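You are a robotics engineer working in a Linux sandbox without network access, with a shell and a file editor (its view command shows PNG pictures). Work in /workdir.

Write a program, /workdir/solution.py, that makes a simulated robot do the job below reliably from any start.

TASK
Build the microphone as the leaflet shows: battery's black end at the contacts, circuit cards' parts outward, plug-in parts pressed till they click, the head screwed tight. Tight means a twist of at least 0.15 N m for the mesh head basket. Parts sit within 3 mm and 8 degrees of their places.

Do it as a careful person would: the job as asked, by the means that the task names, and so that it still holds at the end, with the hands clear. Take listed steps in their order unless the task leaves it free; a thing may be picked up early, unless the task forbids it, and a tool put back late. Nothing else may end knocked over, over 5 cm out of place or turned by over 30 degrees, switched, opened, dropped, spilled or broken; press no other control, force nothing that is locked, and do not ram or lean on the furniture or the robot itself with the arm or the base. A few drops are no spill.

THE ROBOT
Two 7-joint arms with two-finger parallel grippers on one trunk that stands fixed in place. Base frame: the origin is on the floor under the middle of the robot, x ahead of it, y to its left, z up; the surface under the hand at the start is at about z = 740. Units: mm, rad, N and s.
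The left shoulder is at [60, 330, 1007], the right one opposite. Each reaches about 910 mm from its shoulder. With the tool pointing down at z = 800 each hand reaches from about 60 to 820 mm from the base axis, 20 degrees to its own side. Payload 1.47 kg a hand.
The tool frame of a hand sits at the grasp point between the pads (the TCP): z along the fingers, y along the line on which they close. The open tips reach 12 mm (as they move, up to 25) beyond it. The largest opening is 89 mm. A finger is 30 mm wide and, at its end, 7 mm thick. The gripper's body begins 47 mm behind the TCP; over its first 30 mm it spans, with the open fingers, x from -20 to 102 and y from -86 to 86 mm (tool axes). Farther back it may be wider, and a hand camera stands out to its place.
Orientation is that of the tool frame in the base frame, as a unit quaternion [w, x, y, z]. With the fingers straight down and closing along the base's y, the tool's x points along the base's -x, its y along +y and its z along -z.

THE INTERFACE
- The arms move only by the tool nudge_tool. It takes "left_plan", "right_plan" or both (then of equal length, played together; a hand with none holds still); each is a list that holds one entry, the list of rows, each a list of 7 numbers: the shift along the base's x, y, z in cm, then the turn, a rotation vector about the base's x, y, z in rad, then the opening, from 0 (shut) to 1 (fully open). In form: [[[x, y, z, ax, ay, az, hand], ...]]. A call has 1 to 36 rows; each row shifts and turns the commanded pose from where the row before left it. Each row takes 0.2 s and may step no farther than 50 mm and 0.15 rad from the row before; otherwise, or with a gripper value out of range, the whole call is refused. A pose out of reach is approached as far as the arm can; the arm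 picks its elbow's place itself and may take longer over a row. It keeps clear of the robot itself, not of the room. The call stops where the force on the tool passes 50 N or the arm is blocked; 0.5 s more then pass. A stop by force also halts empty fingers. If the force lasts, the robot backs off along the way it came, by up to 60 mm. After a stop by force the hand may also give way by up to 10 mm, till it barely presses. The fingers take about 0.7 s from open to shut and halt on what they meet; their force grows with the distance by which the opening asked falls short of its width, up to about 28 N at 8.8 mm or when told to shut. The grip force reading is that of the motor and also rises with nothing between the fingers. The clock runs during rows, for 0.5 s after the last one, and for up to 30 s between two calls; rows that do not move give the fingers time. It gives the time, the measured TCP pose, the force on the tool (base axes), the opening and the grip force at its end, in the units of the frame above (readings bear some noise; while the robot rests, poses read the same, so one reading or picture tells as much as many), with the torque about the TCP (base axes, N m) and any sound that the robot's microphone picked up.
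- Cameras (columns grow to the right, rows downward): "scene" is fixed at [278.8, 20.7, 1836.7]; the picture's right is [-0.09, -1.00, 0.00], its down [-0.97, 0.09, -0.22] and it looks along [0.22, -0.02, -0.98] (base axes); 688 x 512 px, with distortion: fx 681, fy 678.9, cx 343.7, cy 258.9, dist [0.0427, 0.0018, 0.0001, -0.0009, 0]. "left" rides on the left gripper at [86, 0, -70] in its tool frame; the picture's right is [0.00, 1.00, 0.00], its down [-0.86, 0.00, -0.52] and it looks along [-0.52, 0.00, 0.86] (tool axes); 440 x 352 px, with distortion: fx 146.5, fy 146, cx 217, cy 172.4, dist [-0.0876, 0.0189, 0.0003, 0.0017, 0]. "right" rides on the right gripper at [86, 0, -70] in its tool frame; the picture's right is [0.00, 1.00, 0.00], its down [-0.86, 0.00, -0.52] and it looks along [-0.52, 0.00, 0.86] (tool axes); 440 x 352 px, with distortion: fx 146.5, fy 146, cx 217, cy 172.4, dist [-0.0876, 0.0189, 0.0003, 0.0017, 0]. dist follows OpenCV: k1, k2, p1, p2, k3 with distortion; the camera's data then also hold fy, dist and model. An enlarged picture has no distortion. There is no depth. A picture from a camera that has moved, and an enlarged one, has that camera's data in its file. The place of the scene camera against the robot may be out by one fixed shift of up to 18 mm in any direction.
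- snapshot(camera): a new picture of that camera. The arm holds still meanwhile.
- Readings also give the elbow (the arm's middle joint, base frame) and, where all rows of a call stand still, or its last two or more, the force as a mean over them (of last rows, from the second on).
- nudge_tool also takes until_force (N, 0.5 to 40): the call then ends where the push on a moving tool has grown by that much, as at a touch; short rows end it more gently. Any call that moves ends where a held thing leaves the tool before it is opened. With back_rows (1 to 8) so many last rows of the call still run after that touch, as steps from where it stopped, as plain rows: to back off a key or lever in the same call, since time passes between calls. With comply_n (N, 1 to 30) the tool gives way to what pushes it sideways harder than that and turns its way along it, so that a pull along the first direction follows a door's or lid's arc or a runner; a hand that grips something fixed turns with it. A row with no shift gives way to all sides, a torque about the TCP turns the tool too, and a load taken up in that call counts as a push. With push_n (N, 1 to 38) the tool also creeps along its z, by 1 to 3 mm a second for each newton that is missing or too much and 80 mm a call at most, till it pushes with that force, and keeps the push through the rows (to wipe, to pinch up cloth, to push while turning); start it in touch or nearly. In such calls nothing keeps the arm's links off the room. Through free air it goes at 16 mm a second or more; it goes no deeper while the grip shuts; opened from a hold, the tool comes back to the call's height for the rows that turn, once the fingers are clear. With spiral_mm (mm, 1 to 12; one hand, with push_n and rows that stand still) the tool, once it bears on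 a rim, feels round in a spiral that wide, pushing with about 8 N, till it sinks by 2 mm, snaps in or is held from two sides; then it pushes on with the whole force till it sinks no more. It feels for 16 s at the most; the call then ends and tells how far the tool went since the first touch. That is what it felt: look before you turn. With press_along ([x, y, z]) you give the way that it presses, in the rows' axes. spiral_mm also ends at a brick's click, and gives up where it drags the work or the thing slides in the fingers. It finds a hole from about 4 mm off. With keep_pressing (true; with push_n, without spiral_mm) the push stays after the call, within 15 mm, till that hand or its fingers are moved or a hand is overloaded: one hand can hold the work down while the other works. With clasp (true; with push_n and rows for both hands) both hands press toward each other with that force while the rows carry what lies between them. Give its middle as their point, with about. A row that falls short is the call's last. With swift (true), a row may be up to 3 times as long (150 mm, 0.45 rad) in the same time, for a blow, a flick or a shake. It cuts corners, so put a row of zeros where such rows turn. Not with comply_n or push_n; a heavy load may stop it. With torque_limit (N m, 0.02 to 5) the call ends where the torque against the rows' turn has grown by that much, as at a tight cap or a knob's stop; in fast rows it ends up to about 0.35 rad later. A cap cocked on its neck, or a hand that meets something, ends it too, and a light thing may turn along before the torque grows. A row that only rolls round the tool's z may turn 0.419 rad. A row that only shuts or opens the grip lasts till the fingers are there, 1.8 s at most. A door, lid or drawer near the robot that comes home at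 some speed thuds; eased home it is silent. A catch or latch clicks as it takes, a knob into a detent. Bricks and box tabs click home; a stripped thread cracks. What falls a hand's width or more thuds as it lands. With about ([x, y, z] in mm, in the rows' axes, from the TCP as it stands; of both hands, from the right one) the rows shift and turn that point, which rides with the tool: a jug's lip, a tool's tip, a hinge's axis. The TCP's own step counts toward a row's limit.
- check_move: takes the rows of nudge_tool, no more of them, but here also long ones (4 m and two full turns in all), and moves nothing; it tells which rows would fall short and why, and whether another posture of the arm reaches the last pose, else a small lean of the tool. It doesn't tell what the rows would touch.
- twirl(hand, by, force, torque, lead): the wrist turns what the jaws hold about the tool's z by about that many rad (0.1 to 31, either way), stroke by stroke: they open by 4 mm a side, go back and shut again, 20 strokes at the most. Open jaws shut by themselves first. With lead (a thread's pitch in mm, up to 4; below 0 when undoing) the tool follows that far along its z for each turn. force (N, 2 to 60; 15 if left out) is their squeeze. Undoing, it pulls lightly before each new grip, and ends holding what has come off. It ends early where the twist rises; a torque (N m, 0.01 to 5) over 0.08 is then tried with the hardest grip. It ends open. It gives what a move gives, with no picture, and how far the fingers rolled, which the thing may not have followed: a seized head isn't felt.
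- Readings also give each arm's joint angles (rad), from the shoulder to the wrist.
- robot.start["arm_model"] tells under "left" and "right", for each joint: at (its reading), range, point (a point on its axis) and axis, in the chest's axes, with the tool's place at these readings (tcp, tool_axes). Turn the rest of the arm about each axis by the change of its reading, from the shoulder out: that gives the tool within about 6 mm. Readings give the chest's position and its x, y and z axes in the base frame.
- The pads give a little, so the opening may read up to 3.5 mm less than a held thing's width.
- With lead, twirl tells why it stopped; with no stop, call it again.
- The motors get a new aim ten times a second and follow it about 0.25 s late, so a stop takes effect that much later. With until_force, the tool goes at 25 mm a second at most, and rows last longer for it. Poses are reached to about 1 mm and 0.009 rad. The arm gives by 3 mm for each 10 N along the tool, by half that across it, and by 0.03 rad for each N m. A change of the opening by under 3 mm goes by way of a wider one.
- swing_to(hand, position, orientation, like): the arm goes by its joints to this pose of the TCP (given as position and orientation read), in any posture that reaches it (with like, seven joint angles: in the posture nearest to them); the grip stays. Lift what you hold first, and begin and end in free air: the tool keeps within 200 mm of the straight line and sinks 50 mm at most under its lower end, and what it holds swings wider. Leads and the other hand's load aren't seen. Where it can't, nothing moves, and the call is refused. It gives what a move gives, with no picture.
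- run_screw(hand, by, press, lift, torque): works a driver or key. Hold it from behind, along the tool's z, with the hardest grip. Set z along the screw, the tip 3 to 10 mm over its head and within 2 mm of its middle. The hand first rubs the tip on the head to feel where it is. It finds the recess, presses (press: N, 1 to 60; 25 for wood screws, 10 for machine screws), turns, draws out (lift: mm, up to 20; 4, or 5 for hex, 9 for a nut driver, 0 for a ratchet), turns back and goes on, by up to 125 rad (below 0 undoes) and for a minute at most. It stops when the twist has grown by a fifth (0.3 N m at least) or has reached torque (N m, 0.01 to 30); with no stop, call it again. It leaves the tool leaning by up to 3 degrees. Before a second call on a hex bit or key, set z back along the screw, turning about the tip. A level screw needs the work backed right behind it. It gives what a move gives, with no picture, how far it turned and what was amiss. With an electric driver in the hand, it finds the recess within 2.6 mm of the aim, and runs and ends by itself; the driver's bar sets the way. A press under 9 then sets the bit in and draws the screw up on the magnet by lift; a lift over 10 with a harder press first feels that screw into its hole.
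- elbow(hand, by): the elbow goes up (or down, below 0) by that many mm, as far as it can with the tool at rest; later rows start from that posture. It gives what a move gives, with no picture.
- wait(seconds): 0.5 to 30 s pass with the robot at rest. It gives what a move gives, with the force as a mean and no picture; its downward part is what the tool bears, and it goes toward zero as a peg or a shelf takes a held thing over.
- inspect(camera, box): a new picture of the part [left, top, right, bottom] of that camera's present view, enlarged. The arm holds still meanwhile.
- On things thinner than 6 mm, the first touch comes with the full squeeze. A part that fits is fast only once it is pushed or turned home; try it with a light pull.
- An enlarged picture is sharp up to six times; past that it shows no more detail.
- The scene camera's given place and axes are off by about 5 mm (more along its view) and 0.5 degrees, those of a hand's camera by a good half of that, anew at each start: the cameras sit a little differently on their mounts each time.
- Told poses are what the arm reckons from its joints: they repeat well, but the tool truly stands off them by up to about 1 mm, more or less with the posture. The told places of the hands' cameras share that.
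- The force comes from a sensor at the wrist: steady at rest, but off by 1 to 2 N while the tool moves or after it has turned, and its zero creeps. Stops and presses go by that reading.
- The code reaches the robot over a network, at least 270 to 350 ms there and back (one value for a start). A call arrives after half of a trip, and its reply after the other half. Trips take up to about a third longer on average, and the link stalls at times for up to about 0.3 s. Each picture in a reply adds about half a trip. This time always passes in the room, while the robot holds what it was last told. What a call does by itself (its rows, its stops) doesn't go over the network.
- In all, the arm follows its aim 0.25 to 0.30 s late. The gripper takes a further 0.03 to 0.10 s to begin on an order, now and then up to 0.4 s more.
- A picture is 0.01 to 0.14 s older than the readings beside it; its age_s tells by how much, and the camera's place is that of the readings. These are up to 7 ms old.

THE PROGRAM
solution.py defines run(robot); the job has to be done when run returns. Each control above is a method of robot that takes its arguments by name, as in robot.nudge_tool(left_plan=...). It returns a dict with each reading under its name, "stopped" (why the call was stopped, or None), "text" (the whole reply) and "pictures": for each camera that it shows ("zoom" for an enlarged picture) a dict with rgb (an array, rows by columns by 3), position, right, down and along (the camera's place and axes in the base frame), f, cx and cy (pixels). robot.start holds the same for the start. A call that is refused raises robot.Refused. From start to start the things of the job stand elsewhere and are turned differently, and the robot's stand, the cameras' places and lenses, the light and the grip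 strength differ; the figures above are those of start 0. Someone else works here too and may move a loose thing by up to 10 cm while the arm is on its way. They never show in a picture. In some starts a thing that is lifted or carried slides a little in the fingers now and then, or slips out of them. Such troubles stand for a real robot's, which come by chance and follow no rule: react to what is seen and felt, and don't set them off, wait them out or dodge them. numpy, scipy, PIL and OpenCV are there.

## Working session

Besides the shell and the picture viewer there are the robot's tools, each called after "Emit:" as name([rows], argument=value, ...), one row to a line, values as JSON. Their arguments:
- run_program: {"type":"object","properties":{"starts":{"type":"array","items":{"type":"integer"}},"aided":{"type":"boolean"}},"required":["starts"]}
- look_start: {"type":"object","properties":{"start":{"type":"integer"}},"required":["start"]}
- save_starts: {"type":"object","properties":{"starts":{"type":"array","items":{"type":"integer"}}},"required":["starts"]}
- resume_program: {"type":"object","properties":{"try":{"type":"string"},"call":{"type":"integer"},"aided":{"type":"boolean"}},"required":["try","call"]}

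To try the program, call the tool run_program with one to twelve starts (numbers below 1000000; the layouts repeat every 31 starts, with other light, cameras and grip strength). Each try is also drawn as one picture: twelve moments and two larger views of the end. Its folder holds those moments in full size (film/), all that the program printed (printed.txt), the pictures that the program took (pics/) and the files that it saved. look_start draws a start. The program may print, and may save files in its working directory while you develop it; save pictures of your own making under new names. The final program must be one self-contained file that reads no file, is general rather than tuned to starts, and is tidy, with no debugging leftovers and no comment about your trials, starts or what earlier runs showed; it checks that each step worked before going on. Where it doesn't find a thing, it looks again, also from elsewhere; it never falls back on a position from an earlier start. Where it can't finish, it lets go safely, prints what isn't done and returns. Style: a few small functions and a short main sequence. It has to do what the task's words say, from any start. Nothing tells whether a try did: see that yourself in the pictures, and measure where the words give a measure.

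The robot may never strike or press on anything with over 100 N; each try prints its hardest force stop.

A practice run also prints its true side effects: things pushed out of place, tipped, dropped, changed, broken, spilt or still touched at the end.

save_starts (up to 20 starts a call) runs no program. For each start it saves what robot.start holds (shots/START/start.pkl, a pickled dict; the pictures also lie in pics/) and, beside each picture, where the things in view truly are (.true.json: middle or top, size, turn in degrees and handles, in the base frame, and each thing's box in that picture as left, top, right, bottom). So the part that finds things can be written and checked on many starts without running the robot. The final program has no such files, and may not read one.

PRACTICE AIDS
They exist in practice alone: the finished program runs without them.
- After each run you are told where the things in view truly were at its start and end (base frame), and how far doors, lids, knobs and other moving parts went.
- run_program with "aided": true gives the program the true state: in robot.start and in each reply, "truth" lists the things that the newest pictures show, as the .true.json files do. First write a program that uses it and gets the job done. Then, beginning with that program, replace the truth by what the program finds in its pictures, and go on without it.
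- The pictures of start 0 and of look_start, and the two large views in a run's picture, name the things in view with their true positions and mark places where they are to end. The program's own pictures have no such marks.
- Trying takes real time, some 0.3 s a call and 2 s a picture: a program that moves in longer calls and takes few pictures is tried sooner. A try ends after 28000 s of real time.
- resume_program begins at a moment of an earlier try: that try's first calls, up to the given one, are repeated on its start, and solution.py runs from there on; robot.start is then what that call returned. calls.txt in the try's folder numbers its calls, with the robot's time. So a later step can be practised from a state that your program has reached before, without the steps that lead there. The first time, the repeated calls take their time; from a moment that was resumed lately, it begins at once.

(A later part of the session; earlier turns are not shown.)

```bash
cd /workdir && cat src/d_find.py src/e_arm.py
```

```text
# ---------------------------------------------------------------- finding things

# Brightness, redness and blueness of each paint against the mat's, and how widely they vary.
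PAINTS = {
    "mat": ((-0.1, 0, 0), (0.35, 0.025, 0.03)),
    "table": ((0.1, 0.24, -0.15), (0.35, 0.035, 0.045)),
    "wood": ((-0.2, 0.33, -0.26), (0.4, 0.05, 0.07)),
    "paper": ((0.3, 0.16, 0.03), (0.3, 0.035, 0.045)),
    "slate": ((-0.5, 0.11, 0.1), (0.25, 0.035, 0.045)),
    "grey": ((0.1, 0.11, 0.1), (0.3, 0.035, 0.045)),
    "black": ((-0.95, 0.11, 0.06), (0.45, 0.055, 0.06)),
    "steel": ((0.2, 0.13, 0.05), (0.5, 0.04, 0.07)),
    "mesh": ((-0.5, 0.1, 0.01), (0.45, 0.08, 0.07)),
    "red": ((-0.6, 0.92, 0.02), (0.45, 0.25, 0.08)),
    "yellow": ((0.1, 0.31, -0.75), (0.35, 0.08, 0.35)),
    "gold": ((0, 0.27, -0.55), (0.55, 0.12, 0.35)),
    "teal": ((-0.55, -0.4, 0.05), (0.45, 0.22, 0.08)),
    "green": ((-0.4, -0.2, -0.27), (0.35, 0.2, 0.1)),
    "blue": ((-0.5, -0.06, 0.44), (0.4, 0.1, 0.15)),
}
GLARE = np.array([(0.65, 0.13, 0.03), (0.2, 0.04, 0.06)])
GLARES = {"yellow": {0: 1, 0.5: 0.5}, "gold": {0: 1, 0.5: 0.3, 1: 0.2}, "steel": {0: 1, 1: 0.3}, "black": {0: 1, 0.3: 0.3},
          "red": {0: 1, 0.4: 0.3}, "teal": {0: 1, 0.4: 0.3}}
MIRRORS = ("steel", "gold")
LAYER = {paint: k for k, paint in enumerate(PAINTS)}
EDGE_WORTH = 5.0  # a millimetre of edge counts as much as so many square millimetres of paint
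BENCH = np.array([[-600, -270], [460, 340]])  # where parts are sought, in the mat's frame

Guess = namedtuple("Guess", "score pose quality")


def tints(rgb):
    """Brightness, redness and blueness."""
    light = np.log(rgb.astype(np.float32) + 10)
    return np.stack([light[..., 1], light[..., 0] - light[..., 1], light[..., 2] - light[..., 1]], axis=-1)


def mat_tint(view):
    """The mat's tint in an overview: it is the greenest of the large, light surfaces."""
    tint = tints(cv2.blur(view.rgb, (5, 5))[::4, ::4]).reshape(-1, 3)
    tint = tint[tint[:, 0] > np.percentile(tint[:, 0], 75) - 0.8]
    return np.median(tint[np.abs(tint[:, 1] - np.percentile(tint[:, 1], 15)) < 0.04], axis=0)


def paint_odds(tint, paint):
    """How likely a paint is to look like this, in plain light or with some glare on it."""
    odds, plain = 0, np.array(PAINTS[paint])
    for glare, chance in GLARES.get(paint, {0: 1}).items():
        mean, spread = np.float32(plain + glare * (GLARE - plain))
        odds += np.float32(chance / spread.prod()) * np.exp(-0.5 * np.sum(((tint - mean) / spread) ** 2, axis=-1))
    return odds


def weave(view, scale):
    """How much each pixel looks like fine mesh, from 0 to 1."""
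    light = np.log(view.rgb.mean(axis=2, dtype=np.float32) + 10)
    ripple = np.abs(light - cv2.GaussianBlur(light, (0, 0), 1.2 * scale))
    ripple = cv2.medianBlur(np.uint8(np.minimum(ripple * 1000, 255)), int(5 * scale) | 1).astype(np.float32)
    return np.clip(ripple / (np.median(ripple) + 3) / 2 - 1, 0, 1)


def edge_map(view, radians, scale):
    """How clear an edge with this normal lies near each pixel, from 0 to 1."""
    (x, y), c, s = view.slopes, np.float32(np.cos(radians)), np.float32(np.sin(radians))
    strength = np.maximum(norm(c * x + s * y) - norm(c * y - s * x), 0) / view.faint
    clarity = cv2.blur(strength ** 2 / (strength ** 2 + 2), (3, 3))
    return cv2.GaussianBlur(cv2.dilate(clarity, np.ones((int(scale) | 1,) * 2)), (0, 0), 0.6 * scale)


def large_patches(mask):
    """The pixels (column, row) of a mask's large patches."""
    mask = cv2.morphologyEx(mask.astype(np.uint8), cv2.MORPH_OPEN, np.ones((15, 15)))
    _, labels, stats, _ = cv2.connectedComponentsWithStats(mask)
    return np.argwhere((mask > 0) & (stats[labels, cv2.CC_STAT_AREA] > 20000))[:, ::-1]


class Sight:
    """What each pixel of a view tells, in per cent, for each paint and for edges of eight directions."""

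    def __init__(self, view, white, point, base=None):
        self.view, scale = view, view.scale(point)
        tint = tints(cv2.GaussianBlur(view.rgb, (0, 0), 1.2)) - white
        for paint in ("mat", "table", "slate"):
            mean = np.array(PAINTS[paint][0])
            alike = norm(tint[..., 1:] - mean[1:]) < 0.04
            if alike.mean() > 0.08:
                tint[..., 0] -= np.median(tint[alike, 0]) - mean[0] - 0.1
                break
        woven = weave(view, scale)
        odds = [paint_odds(tint, paint) * (0.05 + 6 * woven if paint == "mesh" else 1) + 5 for paint in PAINTS]
        ground, top = (odds[0] + odds[1] - 10) * (1 - 0.98 * woven) + 5, functools.reduce(np.maximum, odds)
        if base is not None:
            ground = np.where(view.mask(place(base, SHAPES["base"].pieces[0].corners)), odds[LAYER["slate"]], ground)
        self.bare = [(odds[k] == top) & (top > 100) for k in (0, 1)]
        self.maps = np.zeros((len(PAINTS) + 8, *top.shape), np.int8)
        for k, paint in enumerate(PAINTS):
            evidence = np.tanh(np.log(odds[k] / ground) / 3) - 0.7 * np.tanh(np.log(top / odds[k]) / 6)
            self.maps[k] = 100 * np.maximum(evidence, -0.2 if paint == "mesh" else -1)
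        for k in range(8):
            self.maps[len(PAINTS) + k] = 100 * edge_map(view, k * np.pi / 8, scale) - 35
        self.free = np.ones(top.shape, bool)
        self.free[[0, -1]] = self.free[:, [0, -1]] = False
        for shape, T in view.blockers:
            self.cover(shape.pieces, T)

    def cover(self, pieces, T):
        """Strikes out the pixels that these pieces account for."""
        for piece in pieces:
            self.free &= ~self.view.mask(place(T, piece.corners), 1.0)

    def keep_to_table(self):
        pixels = large_patches(self.bare[0] | self.bare[1])
        if len(pixels):
            self.free &= self.view.mask(self.view.on_level(cv2.convexHull(pixels.astype(np.int32))[:, 0], TABLE))

    def rate(self, shape, T, shifts=np.zeros((1, 2))):
        """How well the picture bears out a shape at T, shifted by each of these (x, y); and the best it could do."""
        view = self.view
        rows, paints, areas = shape.face(place(inverse(T), view.eye))
        areas *= np.where(np.isin(paints, MIRRORS) & (rows[:, 3:] @ T[2, :3] < 0.4), 0.3, 1)
        every = len(rows) // 400 + 1
        edge_points, _, normals, lengths = view.outline(shape, T)
        ways = np.round(np.arctan2(normals[:, 1], normals[:, 0]) * 8 / np.pi).astype(int) % 8
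        points = np.vstack([place(T, rows[::every, :3]), edge_points])
        layers = np.r_[[LAYER[paint] for paint in paints[::every]], len(PAINTS) + ways].astype(int)
        weights = np.r_[areas[::every] * every, EDGE_WORTH * lengths]
        uv = view.project(points)
        uv = uv + np.einsum("sk,knc->snc", shifts, [view.project(points + way) - uv for way in (X, Y)])
        u, v = np.clip(uv.round(), 0, np.array(self.free.shape[::-1]) - 1).astype(int).transpose(2, 0, 1)
        return (self.maps[layers, v, u] * self.free[v, u]) @ weights / 100, weights.sum()

    def seeds(self, shape, mat, count):
        """The places on the bench where this shape's paints gather."""
        view, paints = self.view, np.unique(shape.paints)
        evidence = np.maximum(self.maps[[LAYER[paint] for paint in paints]].max(axis=0), 0) * self.free / np.float32(100)
        pixels = np.stack(np.meshgrid(*[np.arange(0, size, 4) for size in self.free.shape[::-1]]), axis=-1)
        points = view.on_level(pixels, TABLE + 5 + np.median(shape.size) / 2)
        local = place(inverse(mat), points)[..., :2]
        evidence = cv2.blur(evidence, (4, 4))[::4, ::4] * np.all((local > BENCH[0]) & (local < BENCH[1]), axis=-1)
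        spread = shape.radius * view.scale(points.mean(axis=(0, 1))) / 4
        heat = cv2.GaussianBlur(evidence, (0, 0), 0.45 * spread) - 0.6 * cv2.GaussianBlur(evidence, (0, 0), 1.3 * spread)
        peaks = (heat >= cv2.dilate(heat, np.ones((int(spread) | 1,) * 2))) & (heat > 0.25 * heat.max()) & (heat > 0.02)
        return points[peaks][np.argsort(-heat[peaks])[:count]]


def settle(kind, T, floor, margin=0.0):
    """The pose in which a part at T comes to rest."""
    middle = PARTS[kind].middle * Z
    for _ in range(5):
        points = place(T, np.vstack([SHAPES[kind].points, SHAPES[kind].corners]))
        arms, heights = points - place(T, middle), points[:, 2] - floor.height(points, margin)
        low = heights < heights.min() + 0.2 * SHAPES[kind].radius
        rise, *tilt = linprog([1, 0, 0], -np.c_[np.ones(len(arms)), arms[:, 1], -arms[:, 0]][low], heights[low],
                              bounds=[(None, None), (-0.1, 0.1), (-0.1, 0.1)]).x
        T = nudged(T, np.r_[0, 0, rise, tilt, 0], middle)
    return T


@functools.cache
def rests(kind):
    """The ways in which a part can lie on a level floor, with its centre over the origin."""
    shape, turns = SHAPES[kind], PARTS[kind].turns
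    rolls = range(0, 360 // turns if turns else 1, 30 if kind == "frame" else 90)
    sides = [turn(X, 90) @ turn(Z, roll) for roll in rolls] + [turn(X, 180)] * (kind not in (*REVERSIBLE, "battery"))
    found = []
    for side in [np.eye(4)] + sides * (kind != "base"):
        T = settle(kind, side, Floor(np.eye(4)))
        if angle(T[2, :3], side[2, :3]) < 20:
            repeats = turns if side[2, 2] ** 2 > 0.5 else 1 + (kind in REVERSIBLE)
            T = shifted(T, -place(T, shape.centre) * [1, 1, 0])
            found += [turn(Z, yaw) @ T for yaw in range(0, 360 // repeats if repeats else 1, 10)]
    return found


def grid(reach, step):
    steps = np.arange(-(reach // step), reach // step + 1) * step
    return np.array(list(itertools.product(steps, steps)))


def best_shift(shape, T, sights, shifts):
    scores = sum(sight.rate(shape, T, shifts)[0] for sight in sights)
    return Guess(scores.max(), shifted(T, [*shifts[scores.argmax()], 0]), 0)


def judge(shape, T, sights, others=()):
    """A guess with its score, and that as a share of what a perfect picture would give."""
    share, length = support(shape, T, [sight.view for sight in sights], others)
    ratings = [sight.rate(shape, T) for sight in sights]
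    score = max(0, sum(scores[0] for scores, _ in ratings) + EDGE_WORTH * (share - 0.4) * length)
    return Guess(score * (0.8 if T[2, 2] < -0.5 else 1), T, score / (sum(most for _, most in ratings) + 1))


def distinct(shape, poses, shift, radians, count):
    """The first of these poses that differ from one another."""
    chosen = []
    for T in poses:
        steps = [difference(T, other, shape.centre) for other in chosen]
        if len(chosen) < count and all(norm(step[:3]) > shift or norm(step[3:]) > radians for step in steps):
            chosen.append(T)
    return chosen


def rest_fit(kind, T, views, floor, others=(), reach=4.0):
    """Fits a part that rests somewhere near T."""
    shape = SHAPES[kind]
    T = fit(shape, T, views, trust((9, 9, 3), (5, 5, 9)), others, reach)
    resting = settle(kind, T, floor, -1.0)
    step = difference(T, resting, shape.centre)
    resting = fit(shape, T, views, trust((5, 5, 0.5), (1, 1, 5)), others, 2.0, resting)
    if abs(step[2]) < 2.5 and norm(step[3:]) < 0.08:
        return resting
    propped = fit(shape, T, views, trust(3, 5), others, 2.0)
    return propped if support(shape, propped, views, others)[0] > support(shape, resting, views, others)[0] + 0.08 else resting


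def search(kind, seed, sights, floor, others=(), tries=3):
    """Poses in which a part may lie near the point seed."""
    shape, views = SHAPES[kind], [sight.view for sight in sights]
    shifts = grid(0.35 * shape.radius + 5, 1.2 * shape.step)
    rough = [best_shift(shape, shifted(T, [*seed[:2], floor.height(seed)]), sights, shifts) for T in rests(kind)]
    rough = [guess.pose for guess in sorted(rough, key=lambda guess: -guess.score) if guess.score > 0]
    return [rest_fit(kind, resting, views, floor, others, 8.0 if kind == "base" else 4.0)
            for T in distinct(shape, rough, shape.radius / 2, 0.45, tries)
            for resting in distinct(shape, [settle(kind, T, floor, margin) for margin in (-4, 4)], 2, 0.05, 2)]


def search_propped(kind, T, sights, floor, others):
    """Poses near T in which a part leans on something."""
    shape, views, shifts = SHAPES[kind], [sight.view for sight in sights], grid(15, 2.5)
    tilts = [np.r_[0, 0, 0, radians * turn(Z, yaw)[:3, 0]] for yaw in range(0, 360, 30) for radians in (0.2, 0.4, 0.6)]
    poses = [nudged(T, tilt, shape.centre) for tilt in tilts]
    poses = [shifted(T, (floor.height(place(T, shape.corners)) - place(T, shape.corners)[:, 2]).max() * Z) for T in poses]
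    rough = sorted((best_shift(shape, T, sights, shifts) for T in poses), key=lambda guess: -guess.score)
    return [fit(shape, guess.pose, views, trust(6, 8), others, 8.0) for guess in rough[:8]]


def merit(guess):
    return guess.score * guess.quality ** 0.5


def find_mat(sights):
    """The mat's pose, from overviews."""
    points = [sight.view.on_level(large_patches(sight.bare[0])[::5], TABLE + MAT[2]) for sight in sights]
    middle, size, degrees = cv2.minAreaRect(np.vstack(points)[:, :2].astype(np.float32))
    if np.abs(np.sort(size)[::-1] - MAT[:2]).max() > 60:
        raise Setback("the mat is not to be seen")
    ways = [pose((*middle, TABLE + MAT[2])) @ turn(Z, degrees + 90 * (size[0] < size[1]) + flip) for flip in (0, 180)]
    rough = max((best_shift(SHAPES["holders"], T, sights, grid(24, 3)) for T in ways), key=lambda guess: guess.score)
    return fit(MAT_WITH_HOLDERS, rough.pose, [sight.view for sight in sights], trust((9, 9, 0.1), (0.02, 0.02, 2)), reach=8.0)


def find_leaflet(sights, mat):
    guesses = [best_shift(SHAPES["leaflet"], mat @ pose((0, 260, -MAT[2])) @ turn(Z, yaw), sights, grid(170, 7))
               for yaw in range(-24, 25, 3)]
    return fit_leaflet(max(guesses, key=lambda guess: guess.score).pose, sights)


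def fit_leaflet(T, sights):
    shape, weights, views = SHAPES["leaflet"], trust((9, 9, 0.05), (0.02, 0.02, 3)), [sight.view for sight in sights]
    fits = [fit(shape, T @ pose(aside * X), views, weights, reach=8.0) for aside in range(-40, 41, 10)]
    return max(fits, key=lambda T: judge(shape, T, sights).score)


def weighed(part, guess):
    """A guess that counts for more where the part was last seen, and for less where it was sought in vain."""
    centre, odds = place(guess.pose, part.shape.centre), 0.7 if guess.pose[2, 2] < -0.5 else 1.0
    odds *= 0.3 ** sum(norm(centre - old) < 15 for old in part.not_at)
    odds *= 1.4 if part.pose is not None and norm(centre - part.centre) < 8 else 1.0
    return guess._replace(score=odds * merit(guess))


def lead(shape, guesses):
    """By how much the first guess beats the best one in another place."""
    centres = [place(guess.pose, shape.centre) for guess in guesses]
    rivals = [guess.score for guess, centre in zip(guesses, centres) if norm(centre - centres[0]) > shape.radius]
    return guesses[0].score - max(rivals, default=0) if guesses else -np.inf


def find_parts(parts, sights, floor):
    """Gives each part the pose in which it shows in the overviews, or none; the least doubtful goes first."""
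    tried = {(part, sight): ([], []) for part in parts for sight in sights}
    for (part, sight), (_, poses) in tried.items():
        if part.pose is not None:
            poses.append(fit(part.shape, part.pose, [sight.view], trust((2, 2, 0.5), 1), reach=2.0))

    def ranked(part):
        guesses = []
        for sight in sights:
            seeds, poses = tried[part, sight]
            for seed in sight.seeds(part.shape, floor.mat, 4):
                if all(norm(seed - old) > 8 for old in seeds):
                    seeds.append(seed)
                    poses += search(part.kind, seed, [sight], floor)
            judged = [weighed(part, judge(part.shape, T, [sight])) for T in poses]
            guesses += [guess for guess in judged if guess.quality > 0.08]
            poses[:] = [guess.pose for guess in judged if guess.quality > 0.08]
        return sorted(guesses, key=lambda guess: -guess.score)

    left = list(parts)
    while left:
        part, guesses = max([(part, ranked(part)) for part in left], key=lambda pair: lead(pair[0].shape, pair[1]))
        left.remove(part)
        _, part.pose, part.quality = guesses[0] if guesses else Guess(0, None, 0)
        part.examined = False
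        for sight in sights if guesses else ():
            sight.cover(part.shape.pieces, part.pose)
# ---------------------------------------------------------------- the arms

DOWN = pose(rotation=np.diag([-1.0, 1.0, -1.0]))
CAMERA = pose((86.2, 0, -70), np.array([[0, 1, 0], [-0.856, 0, -0.517], [-0.517, 0, 0.856]]).T)
WIDE = 88.8


def tip(opening):
    """How far the finger tips reach beyond the grasp point."""
    return np.sqrt(55 ** 2 - (opening / 2 - 8.5) ** 2) - 30


def balls(xs, ys, zs, radius):
    return [(*centre, radius) for centre in itertools.product(xs, ys, zs)]


def finger_balls(opening):
    """The fingers and their links as rows of centre and radius, in the tool's frame."""
    half, end = opening / 2, tip(opening)
    knuckle = np.array([np.interp(opening, (0, 53, WIDE), v) for v in ((52, 70, 81), (-45, -52, -67))])
    rows = balls(np.linspace(-13, 13, 7), [half + 3.2], end - np.array([3.2, 9]), 3.2)
    rows += balls((-13, 13), [half + 3.2], end - np.linspace(14, 37, 6), 3.2)
    rows += balls([0], [half + 6.5], end - np.linspace(15, 35, 4), 6.5)
    rows += balls((-7, 7), [half + 12], [end - 46], 8)
    for share in (0.33, 0.66, 1):
        y, z = (1 - share) * np.array([half + 12, end - 46]) + share * knuckle
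        rows.append((0, y, z, 9))
    return np.vstack([rows, np.array(rows) * [1, -1, 1, 1]])


BODY_BALLS = np.array(balls((-12, 3, 19), np.linspace(-41, 41, 6), [-59], 13) + balls([3], (-26, 0, 26), (-80, -105), 31)
                      + balls([0], (-15, 15), [-135], 39) + balls([0], [0], (-170, -200, -230), 40)
                      + balls([-44], [0], (-92, -110), 22) + [(91, 0, -82, 26), (65, 0, -106, 14)])


def hand_balls(opening):
    return np.vstack([finger_balls(opening), BODY_BALLS])


def cloud(spheres):
    """Points all round these balls."""
    ways = unit(np.array(list(itertools.product((-1, 0, 1), repeat=3))))
    return np.unique((spheres[:, None, :3] + spheres[:, None, 3:] * ways).reshape(-1, 3), axis=0)


@functools.cache
def hand_shape(opening):
    """What of a hand shows in its own camera."""
    half, end = opening / 2, tip(opening)
    pads = [box(34, 8.5, end - 42, end + 1, y=side * (half + 3.4)) for side in (-1, 1)]
    ribs = [box(30, 30, -50, end - 35, y=side * (half + 16)) for side in (-1, 1)]
    ribs += [box(18, 9, end - 42, end - 7, y=side * (half + 10)) for side in (-1, 1)]
    return Shape(*[Piece("black", corners) for corners in pads + ribs + [box(56, 108, -70, -46, x=4)]])


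def finger_shape(opening):
    """The pads and their plates, true to size."""
    def plate(width, radius, y0, y1, z0, z1):
        ends = [wheel(2 * radius, y0, y1, z1 - radius, side * (width / 2 - radius)) for side in (-1, 1)]
        return np.vstack([*ends, box(width, abs(y1 - y0), z0, z0 + 1, y=(y0 + y1) / 2)])

    half, end = opening / 2, tip(opening)
    return Shape(*[Piece("black", corners) for side in (-1, 1) for corners in (
        plate(29, 1.2, side * half, side * (half + 2), end - 37.9, end - 0.75),
        plate(31.8, 3, side * (half + 2), side * (half + 6.9), end - 39, end))])


class Linkage:
    """An arm's joints."""
    EASY = np.array([0, 0.2, 0, 1.7, 0, 1.1, 0])

    def __init__(self, model, chest):
        self.at, self.axes = np.array(model["at"]), unit(np.array(model["axis"]))
        self.points = np.array(model["point"]) + chest
        self.tool = pose(np.array(model["tcp"]) + chest, Rotation.from_matrix(np.array(model["tool_axes"]).T).as_matrix())
        self.low, self.high = np.array(model["range"]).T + [[0.14], [-0.14]]
        self.low[3], self.low[6], self.high[6] = 0.68, self.low[6] + 0.22, self.high[6] - 0.22
        self.shoulder = self.points[0]

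    def forward(self, q):
        """For rows of joint angles: the tool's poses, and the joints' points and axes."""
        T, points, axes = np.tile(np.eye(4), (len(q), 1, 1)), [], []
        for point, axis, change in zip(self.points, self.axes, (q - self.at).T):
            points.append(T[:, :3, :3] @ point + T[:, :3, 3])
            axes.append(T[:, :3, :3] @ axis)
            step = np.tile(np.eye(4), (len(q), 1, 1))
            step[:, :3, :3] = Rotation.from_rotvec(change[:, None] * axis).as_matrix()
            step[:, :3, 3] = point - step[:, :3, :3] @ point
            T = T @ step
        return T @ self.tool, np.stack(points, axis=1), np.stack(axes, axis=1)

    def solve(self, goals, near=None):
        """Easy joint angles for these poses, sought from the given ones if any, and which of them get there."""
        goals = np.asarray(goals)
        if near is None:
            out = goals[:, :3, 3] - 200 * goals[:, :3, 2] - self.shoulder
            q = np.tile(self.EASY, (len(goals), 1))
            q[:, 0] = np.arctan2(out[:, 1], out[:, 0]) * self.axes[0, 2]
        else:
            q = np.broadcast_to(near, (len(goals), 7)).copy()
        for count in range(45):
            T, points, axes = self.forward(q)
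            twist = Rotation.from_matrix(goals[:, :3, :3] @ T[:, :3, :3].transpose(0, 2, 1)).as_rotvec()
            error = np.c_[(goals[:, :3, 3] - T[:, :3, 3]) / 300, twist]
            J = np.concatenate([np.cross(axes, T[:, None, :3, 3] - points) / 300, axes], axis=2).transpose(0, 2, 1)
            if near is None and count == 0:
                q[:, 6] += np.sum(twist * axes[:, 6], axis=1)
                continue
            ease = -0.3 * q * [0, 0, 1, 0, 0.3, 0, 0] * (count <= 25)
            J = J * np.where(((q <= self.low) | (q >= self.high)) & (count % 3 > 0), 0.05, 1)[:, None]
            rest = (error - (J @ ease[..., None])[..., 0])[..., None]
            step = ease + (J.transpose(0, 2, 1) @ np.linalg.solve(J @ J.transpose(0, 2, 1) + 0.002 * np.eye(6), rest))[..., 0]
            q += step * np.minimum(1, 0.5 / np.abs(step).max(axis=1, initial=1e-9))[:, None]
            if near is None and count < 25:
                q[:, 6] = (q[:, 6] + np.pi) % (2 * np.pi) - np.pi
            q = np.clip(q, self.low, self.high)
            if norm(error).max() < 1e-3 and np.abs(step).max() < 0.01:
                break
        return q, norm(error) < 0.004

    def strain(self, q):
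        """How near to their limits these postures are: 0 when easy, about 1 at a limit."""
        gap = np.minimum(q - self.low, self.high - q)
        return (np.clip(1 - gap / 0.45, 0, 1) ** 2).sum(axis=-1)

    def link_balls(self, points):
        """Balls along the forearm and wrist, for rows of joint points."""
        elbow, wrist = points[:, 3], points[:, 5]
        centres = np.stack([wrist + share * (elbow - wrist) for share in (0, 0.15, 0.3, 0.5, 0.7, 1)], axis=1)
        return np.concatenate([centres, np.full((*centres.shape[:2], 1), 66.0)], axis=2)
```

```bash
cd /workdir && cat src/f_hand.py
```

```text
# Shifts in the tool's frame for a second look, the best first.
ASIDE = [(-80, 0, -10), (-75, 0, -45), (-40, 55, -20), (-40, -55, -20), (-60, 0, -80), (0, 60, -30), (0, -60, -30),
         (50, 0, -30), (0, 0, -60)]


class Space:
    """The room above a floor that some things, given by points on them, leave free."""

    def __init__(self, points, floor):
        self.tree, self.floor = cKDTree(points), floor

    def plus(self, points):
        return Space(np.vstack([self.tree.data, points]), self.floor)

    def above(self, spheres):
        """The least gap between each set of balls and the mat or table."""
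        centres, radii = spheres[..., :3], spheres[..., 3]
        return (centres[..., 2] - radii - self.floor.height(centres, radii + 1)).min(axis=-1)

    def beside(self, spheres, enough=25.0):
        """The least gap between each set of balls and the things, up to enough."""
        centres, radii = spheres[..., :3], spheres[..., 3]
        gaps = np.empty(radii.shape)
        for group in (radii < 10, radii >= 10):
            if group.any():
                reach = radii[group].max() + enough
                gaps[group] = self.tree.query(centres[group], distance_upper_bound=reach)[0] - radii[group]
        return np.minimum(gaps.min(axis=-1), enough)

    def gap(self, spheres, enough=25.0):
        return np.minimum(self.above(spheres), self.beside(spheres, enough))


def carried(poses, spheres):
    """The balls, given in the tool's frame, at each of the tool's poses."""
    poses = np.asarray(poses)
    centres = np.einsum("nij,kj->nki", poses[:, :3, :3], spheres[:, :3]) + poses[:, None, :3, 3]
    return np.concatenate([centres, np.broadcast_to(spheres[:, 3:], (*centres.shape[:2], 1))], axis=2)


def between(A, B, step):
    """Poses on the straight way from A to B, at most step mm and 0.1 rad apart."""
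    change = difference(A, B)
    count = int(np.ceil(max(norm(change[:3]) / step, norm(change[3:]) / 0.1, 1e-6)))
    return [nudged(A, change * k / count) for k in range(1, count + 1)]


def lens_matrix(f, centre):
    return np.array([[f, 0, centre[0]], [0, f, centre[1]], [0, 0, 1]])


def camera_pose(picture):
    axes = np.c_[picture["right"], picture["down"], picture["along"]]
    return pose(picture["position"], Rotation.from_matrix(axes).as_matrix())


class Hand:
    """One arm with its gripper and camera."""

    def __init__(self, robot, name):
        self.robot, self.name = robot, name
        self.side = 1 if name == "left" else -1
        self.arm = Linkage(robot.start["arm_model"][name], np.array(robot.start["chest position"]))
        self.lens = robot.start["pictures"][name]
        self.mount = CAMERA
        self.other = self.load = self.grasp = self.width = self.white = None
        self.asked, self.heard, self.failed_at, self.misses = WIDE, "", [], 0
        self.note(robot.start)
        self.aim = self.pose

    def note(self, reply):
        w, *xyz = reply[self.name + "_orientation"]
        self.pose = pose(reply[self.name + "_position"], Rotation.from_quat([*xyz, w]).as_matrix())
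        self.joints = np.array(reply[self.name + "_joint angles"])
        self.opening = reply[self.name + "_opening"]
        self.force = np.array(reply[self.name + "_wrist_force"])
        self.torque = np.array(reply[self.name + "_wrist_torque"])
        self.stopped = reply.get("stopped") or ""
        self.heard += str(reply.get("heard") or "")
        if self.load:
            self.load.pose = self.pose @ self.grasp
        self.reply = reply #DEV

    def glide(self, poses, **options):
        """Moves through these poses; tells whether the last one was reached without a stop."""
        for first in range(0, len(poses), 36):
            chunk, rows = poses[first:first + 36], []
            for A, B in zip([self.aim, *chunk], chunk):
                change = difference(A, B)
                rows.append([*map(float, change[:3] / 10), *map(float, change[3:]), float(self.asked / WIDE)])
            self.note(self.robot.nudge_tool(**{self.name + "_plan": [rows]}, **options))
            miss = difference(self.pose, chunk[-1])
            self.aim = self.pose if self.stopped or norm(miss[:3]) > 2 or norm(miss[3:]) > 0.02 else chunk[-1]
            if self.load and ("left the tool" in self.stopped or self.opening < self.width - 6):
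                part, self.load = self.load, None
                part.pose = None
                raise Setback("the %s slipped out of the fingers" % part.kind)
            if self.stopped or norm(miss[:3]) > 8 or norm(miss[3:]) > 0.06:
                log('   short', miss, self.joints) if not self.stopped else 0 #DEV
                return False
        return True

    def line(self, goal, step=25.0, **options):
        return self.glide(between(self.aim, goal, step), **options)

    def arrive(self, goal, point, way):
        """Comes to goal from 8 mm back along way, so that this point of the tool is off by little across it."""
        offset = np.zeros(3)
        for _ in range(4):
            if not self.glide(between(self.aim, shifted(goal, offset - 8 * way), 12) + [shifted(goal, offset)]):
                raise Setback("the %s hand did not get to its place: %s" % (self.name, self.stopped))
            miss = place(goal, point) - place(self.pose, point)
            miss -= way * (miss @ way)
            log('   arrive miss', miss) #DEV
            if norm(miss) < 0.35:
                break
            offset += miss

    @property
    def clicked(self):
        """Whether a part was last heard to snap in rather than to pop out."""
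        return self.heard.rfind("snap") > self.heard.rfind("pop")

    def push(self, force, **options):
        """Presses straight down."""
        self.glide([self.aim] * 8, push_n=float(force), press_along=[0, 0, -1], **options)
        log('   push', force, options, self.force) #DEV
        self.aim = self.pose

    def grip(self, opening):
        self.asked = float(np.clip(opening, 0, WIDE))
        self.glide([self.aim])

    def balls(self):
        """The hand with what it holds."""
        points = place(self.grasp, self.load.shape.skin[::5, :3]) if self.load else np.zeros((0, 3))
        return np.vstack([hand_balls(self.opening), np.c_[points, np.zeros(len(points))]])

    def bulk(self):
        """Points round the whole arm as it stands, with its hand and its load."""
        points = self.arm.forward(self.joints[None])[1]
        upper_arm = [(*self.arm.shoulder, 150), (*points[0, [0, 3]].mean(axis=0), 80)]
        return cloud(np.vstack([carried([self.pose], self.balls())[0], self.arm.link_balls(points)[0], upper_arm]))

    def gaps(self, space, q):
        """How much room the arm and its load have in each of these postures."""
        poses, points, _ = self.arm.forward(q)
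        spheres = np.concatenate([carried(poses, self.balls()), self.arm.link_balls(points)], axis=1)
        return np.minimum(norm(poses[:, :2, 3] - self.arm.shoulder[:2]) - 150, space.gap(spheres))

    def way_out(self, space, q):
        """The posture near q from which the hand can rise most freely."""
        T = self.arm.forward(q[None])[0][0]
        ways = [-T[:3, 2]] + [turn(Z, yaw)[:3, 0] + 0.2 * Z for yaw in range(0, 360, 45)]
        shifts = np.array([np.zeros(3)] + [distance * way for distance in (30, 65, 110) for way in ways])
        exits, _ = self.arm.solve([shifted(T, shift) for shift in shifts], q)
        tops, _ = self.arm.solve([shifted(T, shift + 150 * Z) for shift in shifts], exits)
        gaps = [self.gaps(space, np.vstack([np.linspace(q, a, 8)[1:], np.linspace(a, b, 10)])).min() for a, b in zip(exits, tops)]
        return exits[np.argmax(np.minimum(gaps, 15) - 0.03 * norm(shifts))]

    def ways(self, space, ends):
        """Ways in joint space between two postures, as rows of joint angles; the likeliest first."""
        poses = self.arm.forward(ends)[0]
        low = space.above(carried(poses, self.balls()))
        wanted = np.maximum(min(0.6 * norm(poses[0, :3, 3] - poses[1, :3, 3]) - 40, 70 if self.load else 110) - low, 0)

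        @functools.cache
        def foot(end, sidestep):
            return self.way_out(space, ends[end]) if sidestep else ends[end]

        @functools.cache
        def raised(end, sidestep, lift):
            T = self.arm.forward(foot(end, sidestep)[None])[0][0]
            inward = unit((self.arm.shoulder - T[:3, 3]) * [1, 1, 0])
            goals = [shifted(T, lift * (Z + share * inward)) for share in (0, 0.3, 0.6, 1)]
            options, ok = self.arm.solve(goals, foot(end, sidestep))
            return [foot(end, sidestep), options[ok.argmax()]]

        lifts = sorted(itertools.product((0, 50, 110, 180, 260), repeat=2), key=lambda pair: np.abs(pair - wanted).sum())
        for detour, sidestep, (first, last) in itertools.product((False, True), (False, True), lifts):
            stops = [ends[0], *raised(0, sidestep, first), *raised(1, sidestep, last)[::-1], ends[1]]
            if detour:
                stops.insert(3, np.r_[(stops[2][0] + stops[3][0]) / 2, -0.4, 0, 2.0, 0, 1.5, (stops[2][6] + stops[3][6]) / 2])
            yield np.vstack([np.linspace(a, b, int(np.abs((b - a) / [1, 1, 1, 1, 2, 2, 3]).max() / 0.015) + 2)
                             for a, b in zip(stops, stops[1:])])

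    def route(self, space, goal):
        """A way to the posture goal with ample room, or else the least cramped one that will do."""
        ends = np.array([self.arm.solve([self.pose], self.joints)[0][0], goal])
        end_gaps, end_places, options = self.gaps(space, ends), self.arm.forward(ends)[0][:, :3, 3], []
        for way in self.ways(space, ends):
            from_ends = norm(self.arm.forward(way)[0][:, None, :3, 3] - end_places)
            least = np.minimum(5, (end_gaps - 3 + 0.03 * from_ends).min(axis=1))
            if np.all(self.gaps(space, way[::5]) >= least[::5]):
                gaps = self.gaps(space, way)
                lack = (np.minimum(18, (np.minimum(end_gaps, 18) - 3 + 0.15 * from_ends).min(axis=1)) - gaps).max()
                if lack <= 0:
                    return way
                options += [(lack + len(way) / 30, way)] * bool(np.all(gaps >= least))
        if not options:
            raise Setback("no free way for the %s hand" % self.name)
        log('   cramped route', min(o[0] for o in options)) #DEV
        return min(options, key=lambda option: option[0])[1]

    def rows_along(self, space, way, goal):
        """Poses along a way in joint space, from the present aim to goal; the less room, the slower."""
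        poses = self.arm.forward(way)[0]
        start, end = difference(poses[0], self.aim), difference(poses[-1], goal)
        poses = [nudged(T, start + share * (end - start)) for T, share in zip(poses, np.linspace(0, 1, len(way)))]
        speeds = np.clip(self.gaps(space, way) / 25, 0.4, 1) ** 2 * (0.75 if self.load else 1.0)
        cost = [max(norm(change[:3]) / 42, norm(change[3:]) / 0.13, np.abs(b - a).max() / 0.16) / speed
                for change, a, b, speed in zip(map(difference, poses, poses[1:]), way, way[1:], speeds)]
        spent = np.r_[0, np.cumsum(cost)]
        marks = np.interp(np.linspace(0, spent[-1], int(spent[-1]) + 2)[1:], spent, np.arange(len(way)))
        return [nudged(poses[k], (mark - k) * difference(poses[k], poses[k + 1]))
                for mark, k in zip(marks, np.minimum(marks.astype(int), len(way) - 2))]

    def travel(self, space, goal, like=None):
        """Goes round the things to the pose goal, in an easy posture or in one like this."""
        (joints,), (reached,) = self.arm.solve([goal], like)
        space = space.plus(self.other.bulk())
        for _ in range(3 * reached):
            done = self.glide(self.rows_along(space, self.route(space, joints), goal))
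            log('   went', done, self.joints, 'wrist off' if np.abs(self.joints - joints)[4:].max() > 0.8 else '') #DEV
            if done:
                return
            if self.stopped:
                break
        raise Setback("the %s hand did not get through: %s" % (self.name, self.stopped or "out of reach"))

    def swing(self, goal):
        """Goes by the joints to the pose goal, through free air."""
        x, y, z, w = Rotation.from_matrix(goal[:3, :3]).as_quat()
        self.note(self.robot.swing_to(hand=self.name, position=goal[:3, 3].tolist(), orientation=[w, x, y, z],
                                      like=self.arm.solve([goal])[0][0].tolist()))
        self.aim = self.pose

    def pixels(self, points):
        """Where points show in the camera's plain picture."""
        local, (k1, k2, *_) = place(inverse(self.pose @ self.mount), points), self.lens["dist"]
        flat = local[..., :2] / np.maximum(local[..., 2:], 1.0)
        off = np.minimum(np.sum(flat ** 2, axis=-1, keepdims=True), 3)
        return np.array([self.lens["cx"], self.lens["cy"]]) + self.lens["f"] * flat * (1 + k1 * off + k2 * off ** 2)

    def zoom(self, middle, half):
        """The enlarged view of a box of the plain picture."""
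        size = np.array(self.lens["rgb"].shape[1::-1])
        half = np.minimum(half * size / size[1], size / 2)
        middle = np.clip(middle, half, size - half)
        corners = [int(round(v)) for v in (*(middle - half), *(middle + half))]
        picture = self.robot.inspect(camera=self.name, box=corners)["pictures"]["zoom"]
        self.pose = pose(self.pose[:3, 3], camera_pose(picture)[:3, :3] @ CAMERA[:3, :3].T)
        view = View(picture["rgb"], self.pose @ self.mount, picture["f"], (picture["cx"], picture["cy"]), self.pose,
                    self.opening)
        if self.load:
            view.blockers.append((self.load.shape, self.pose @ self.grasp))
        return view

    def view(self, points, margin=10.0):
        """An enlarged view that shows these points."""
        uv = self.pixels(np.vstack([points + margin * way for way in (X, -X, Y, -Y)]))
        low, high = uv.min(axis=0), uv.max(axis=0)
        return self.zoom((low + high) / 2, max(29.0, *((high - low) / [2.5, 2])))

    def two_views(self, space, stand, *point_sets):
        """Views of each set of points, first from beside a stand and then from the stand itself."""
        options = np.array([stand.pose @ pose(shift) for shift in ASIDE] + [stand.pose])
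        postures, ok = self.arm.solve(options, stand.joints)
        spheres = np.vstack([self.balls(), finger_balls(stand.opening)])
        free = np.flatnonzero(ok[:-1] & (space.gap(carried(options[:-1], spheres)) > 14))
        views = []
        for k in (*free[:1], -1):
            self.travel(space, options[k], postures[k])
            if not self.load and self.asked != stand.opening:
                self.grip(stand.opening)
            views.append([self.view(points) for points in point_sets])
        return list(zip(*views))

    def overview(self, low, high):
        """The table between two corners (x, y) as seen from here, pieced together from enlarged views."""
        eye, scale = (self.pose @ self.mount)[:3, 3], 1.6
        camera, f = pose(eye, -np.array([Y, X, Z])), scale * (eye[2] - TABLE)
        centre, size = scale * (high - eye[:2])[::-1], (scale * (high - low)).astype(int)[::-1]

        def laid(view):
            warp = lens_matrix(f, centre) @ camera[:3, :3].T @ view.camera[:3, :3]
            warp = warp @ np.linalg.inv(lens_matrix(view.f, view.centre))
            whole = cv2.warpPerspective(np.ones(view.rgb.shape[:2], np.float32), warp, size) > 0.999
            return cv2.warpPerspective(view.rgb, warp, size).astype(np.float32), whole

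        uv = self.pixels(np.array([(x, y, TABLE) for x, y in itertools.product(*np.linspace(low, high, 30).T)]))
        uv = np.clip(uv, 0, self.lens["rgb"].shape[1::-1])
        span = np.ptp(uv, axis=0)
        counts = np.ceil(span / [80, 63]).astype(int)
        plain = self.zoom(np.zeros(2), np.inf)
        wide, _ = laid(plain)
        canvas = wide.copy()
        for cell in itertools.product(*map(range, counts)):
            middle = uv.min(axis=0) + (np.array(cell) + 0.5) * span / counts
            if np.any(np.all(np.abs(uv - middle) < span / counts / 2, axis=1)):
                tile, whole = laid(self.zoom(middle, 35.0))
                lit = whole & (wide[..., 1] > 0.8 * np.median(wide[whole, 1]))
                canvas[whole] = tile[whole] * np.median((wide[lit] + 1) / (tile[lit] + 1))
        view = View(np.minimum(canvas, 255).astype(np.uint8), camera, f, centre, self.pose, self.opening)
        view.blockers = plain.blockers
        return view
```

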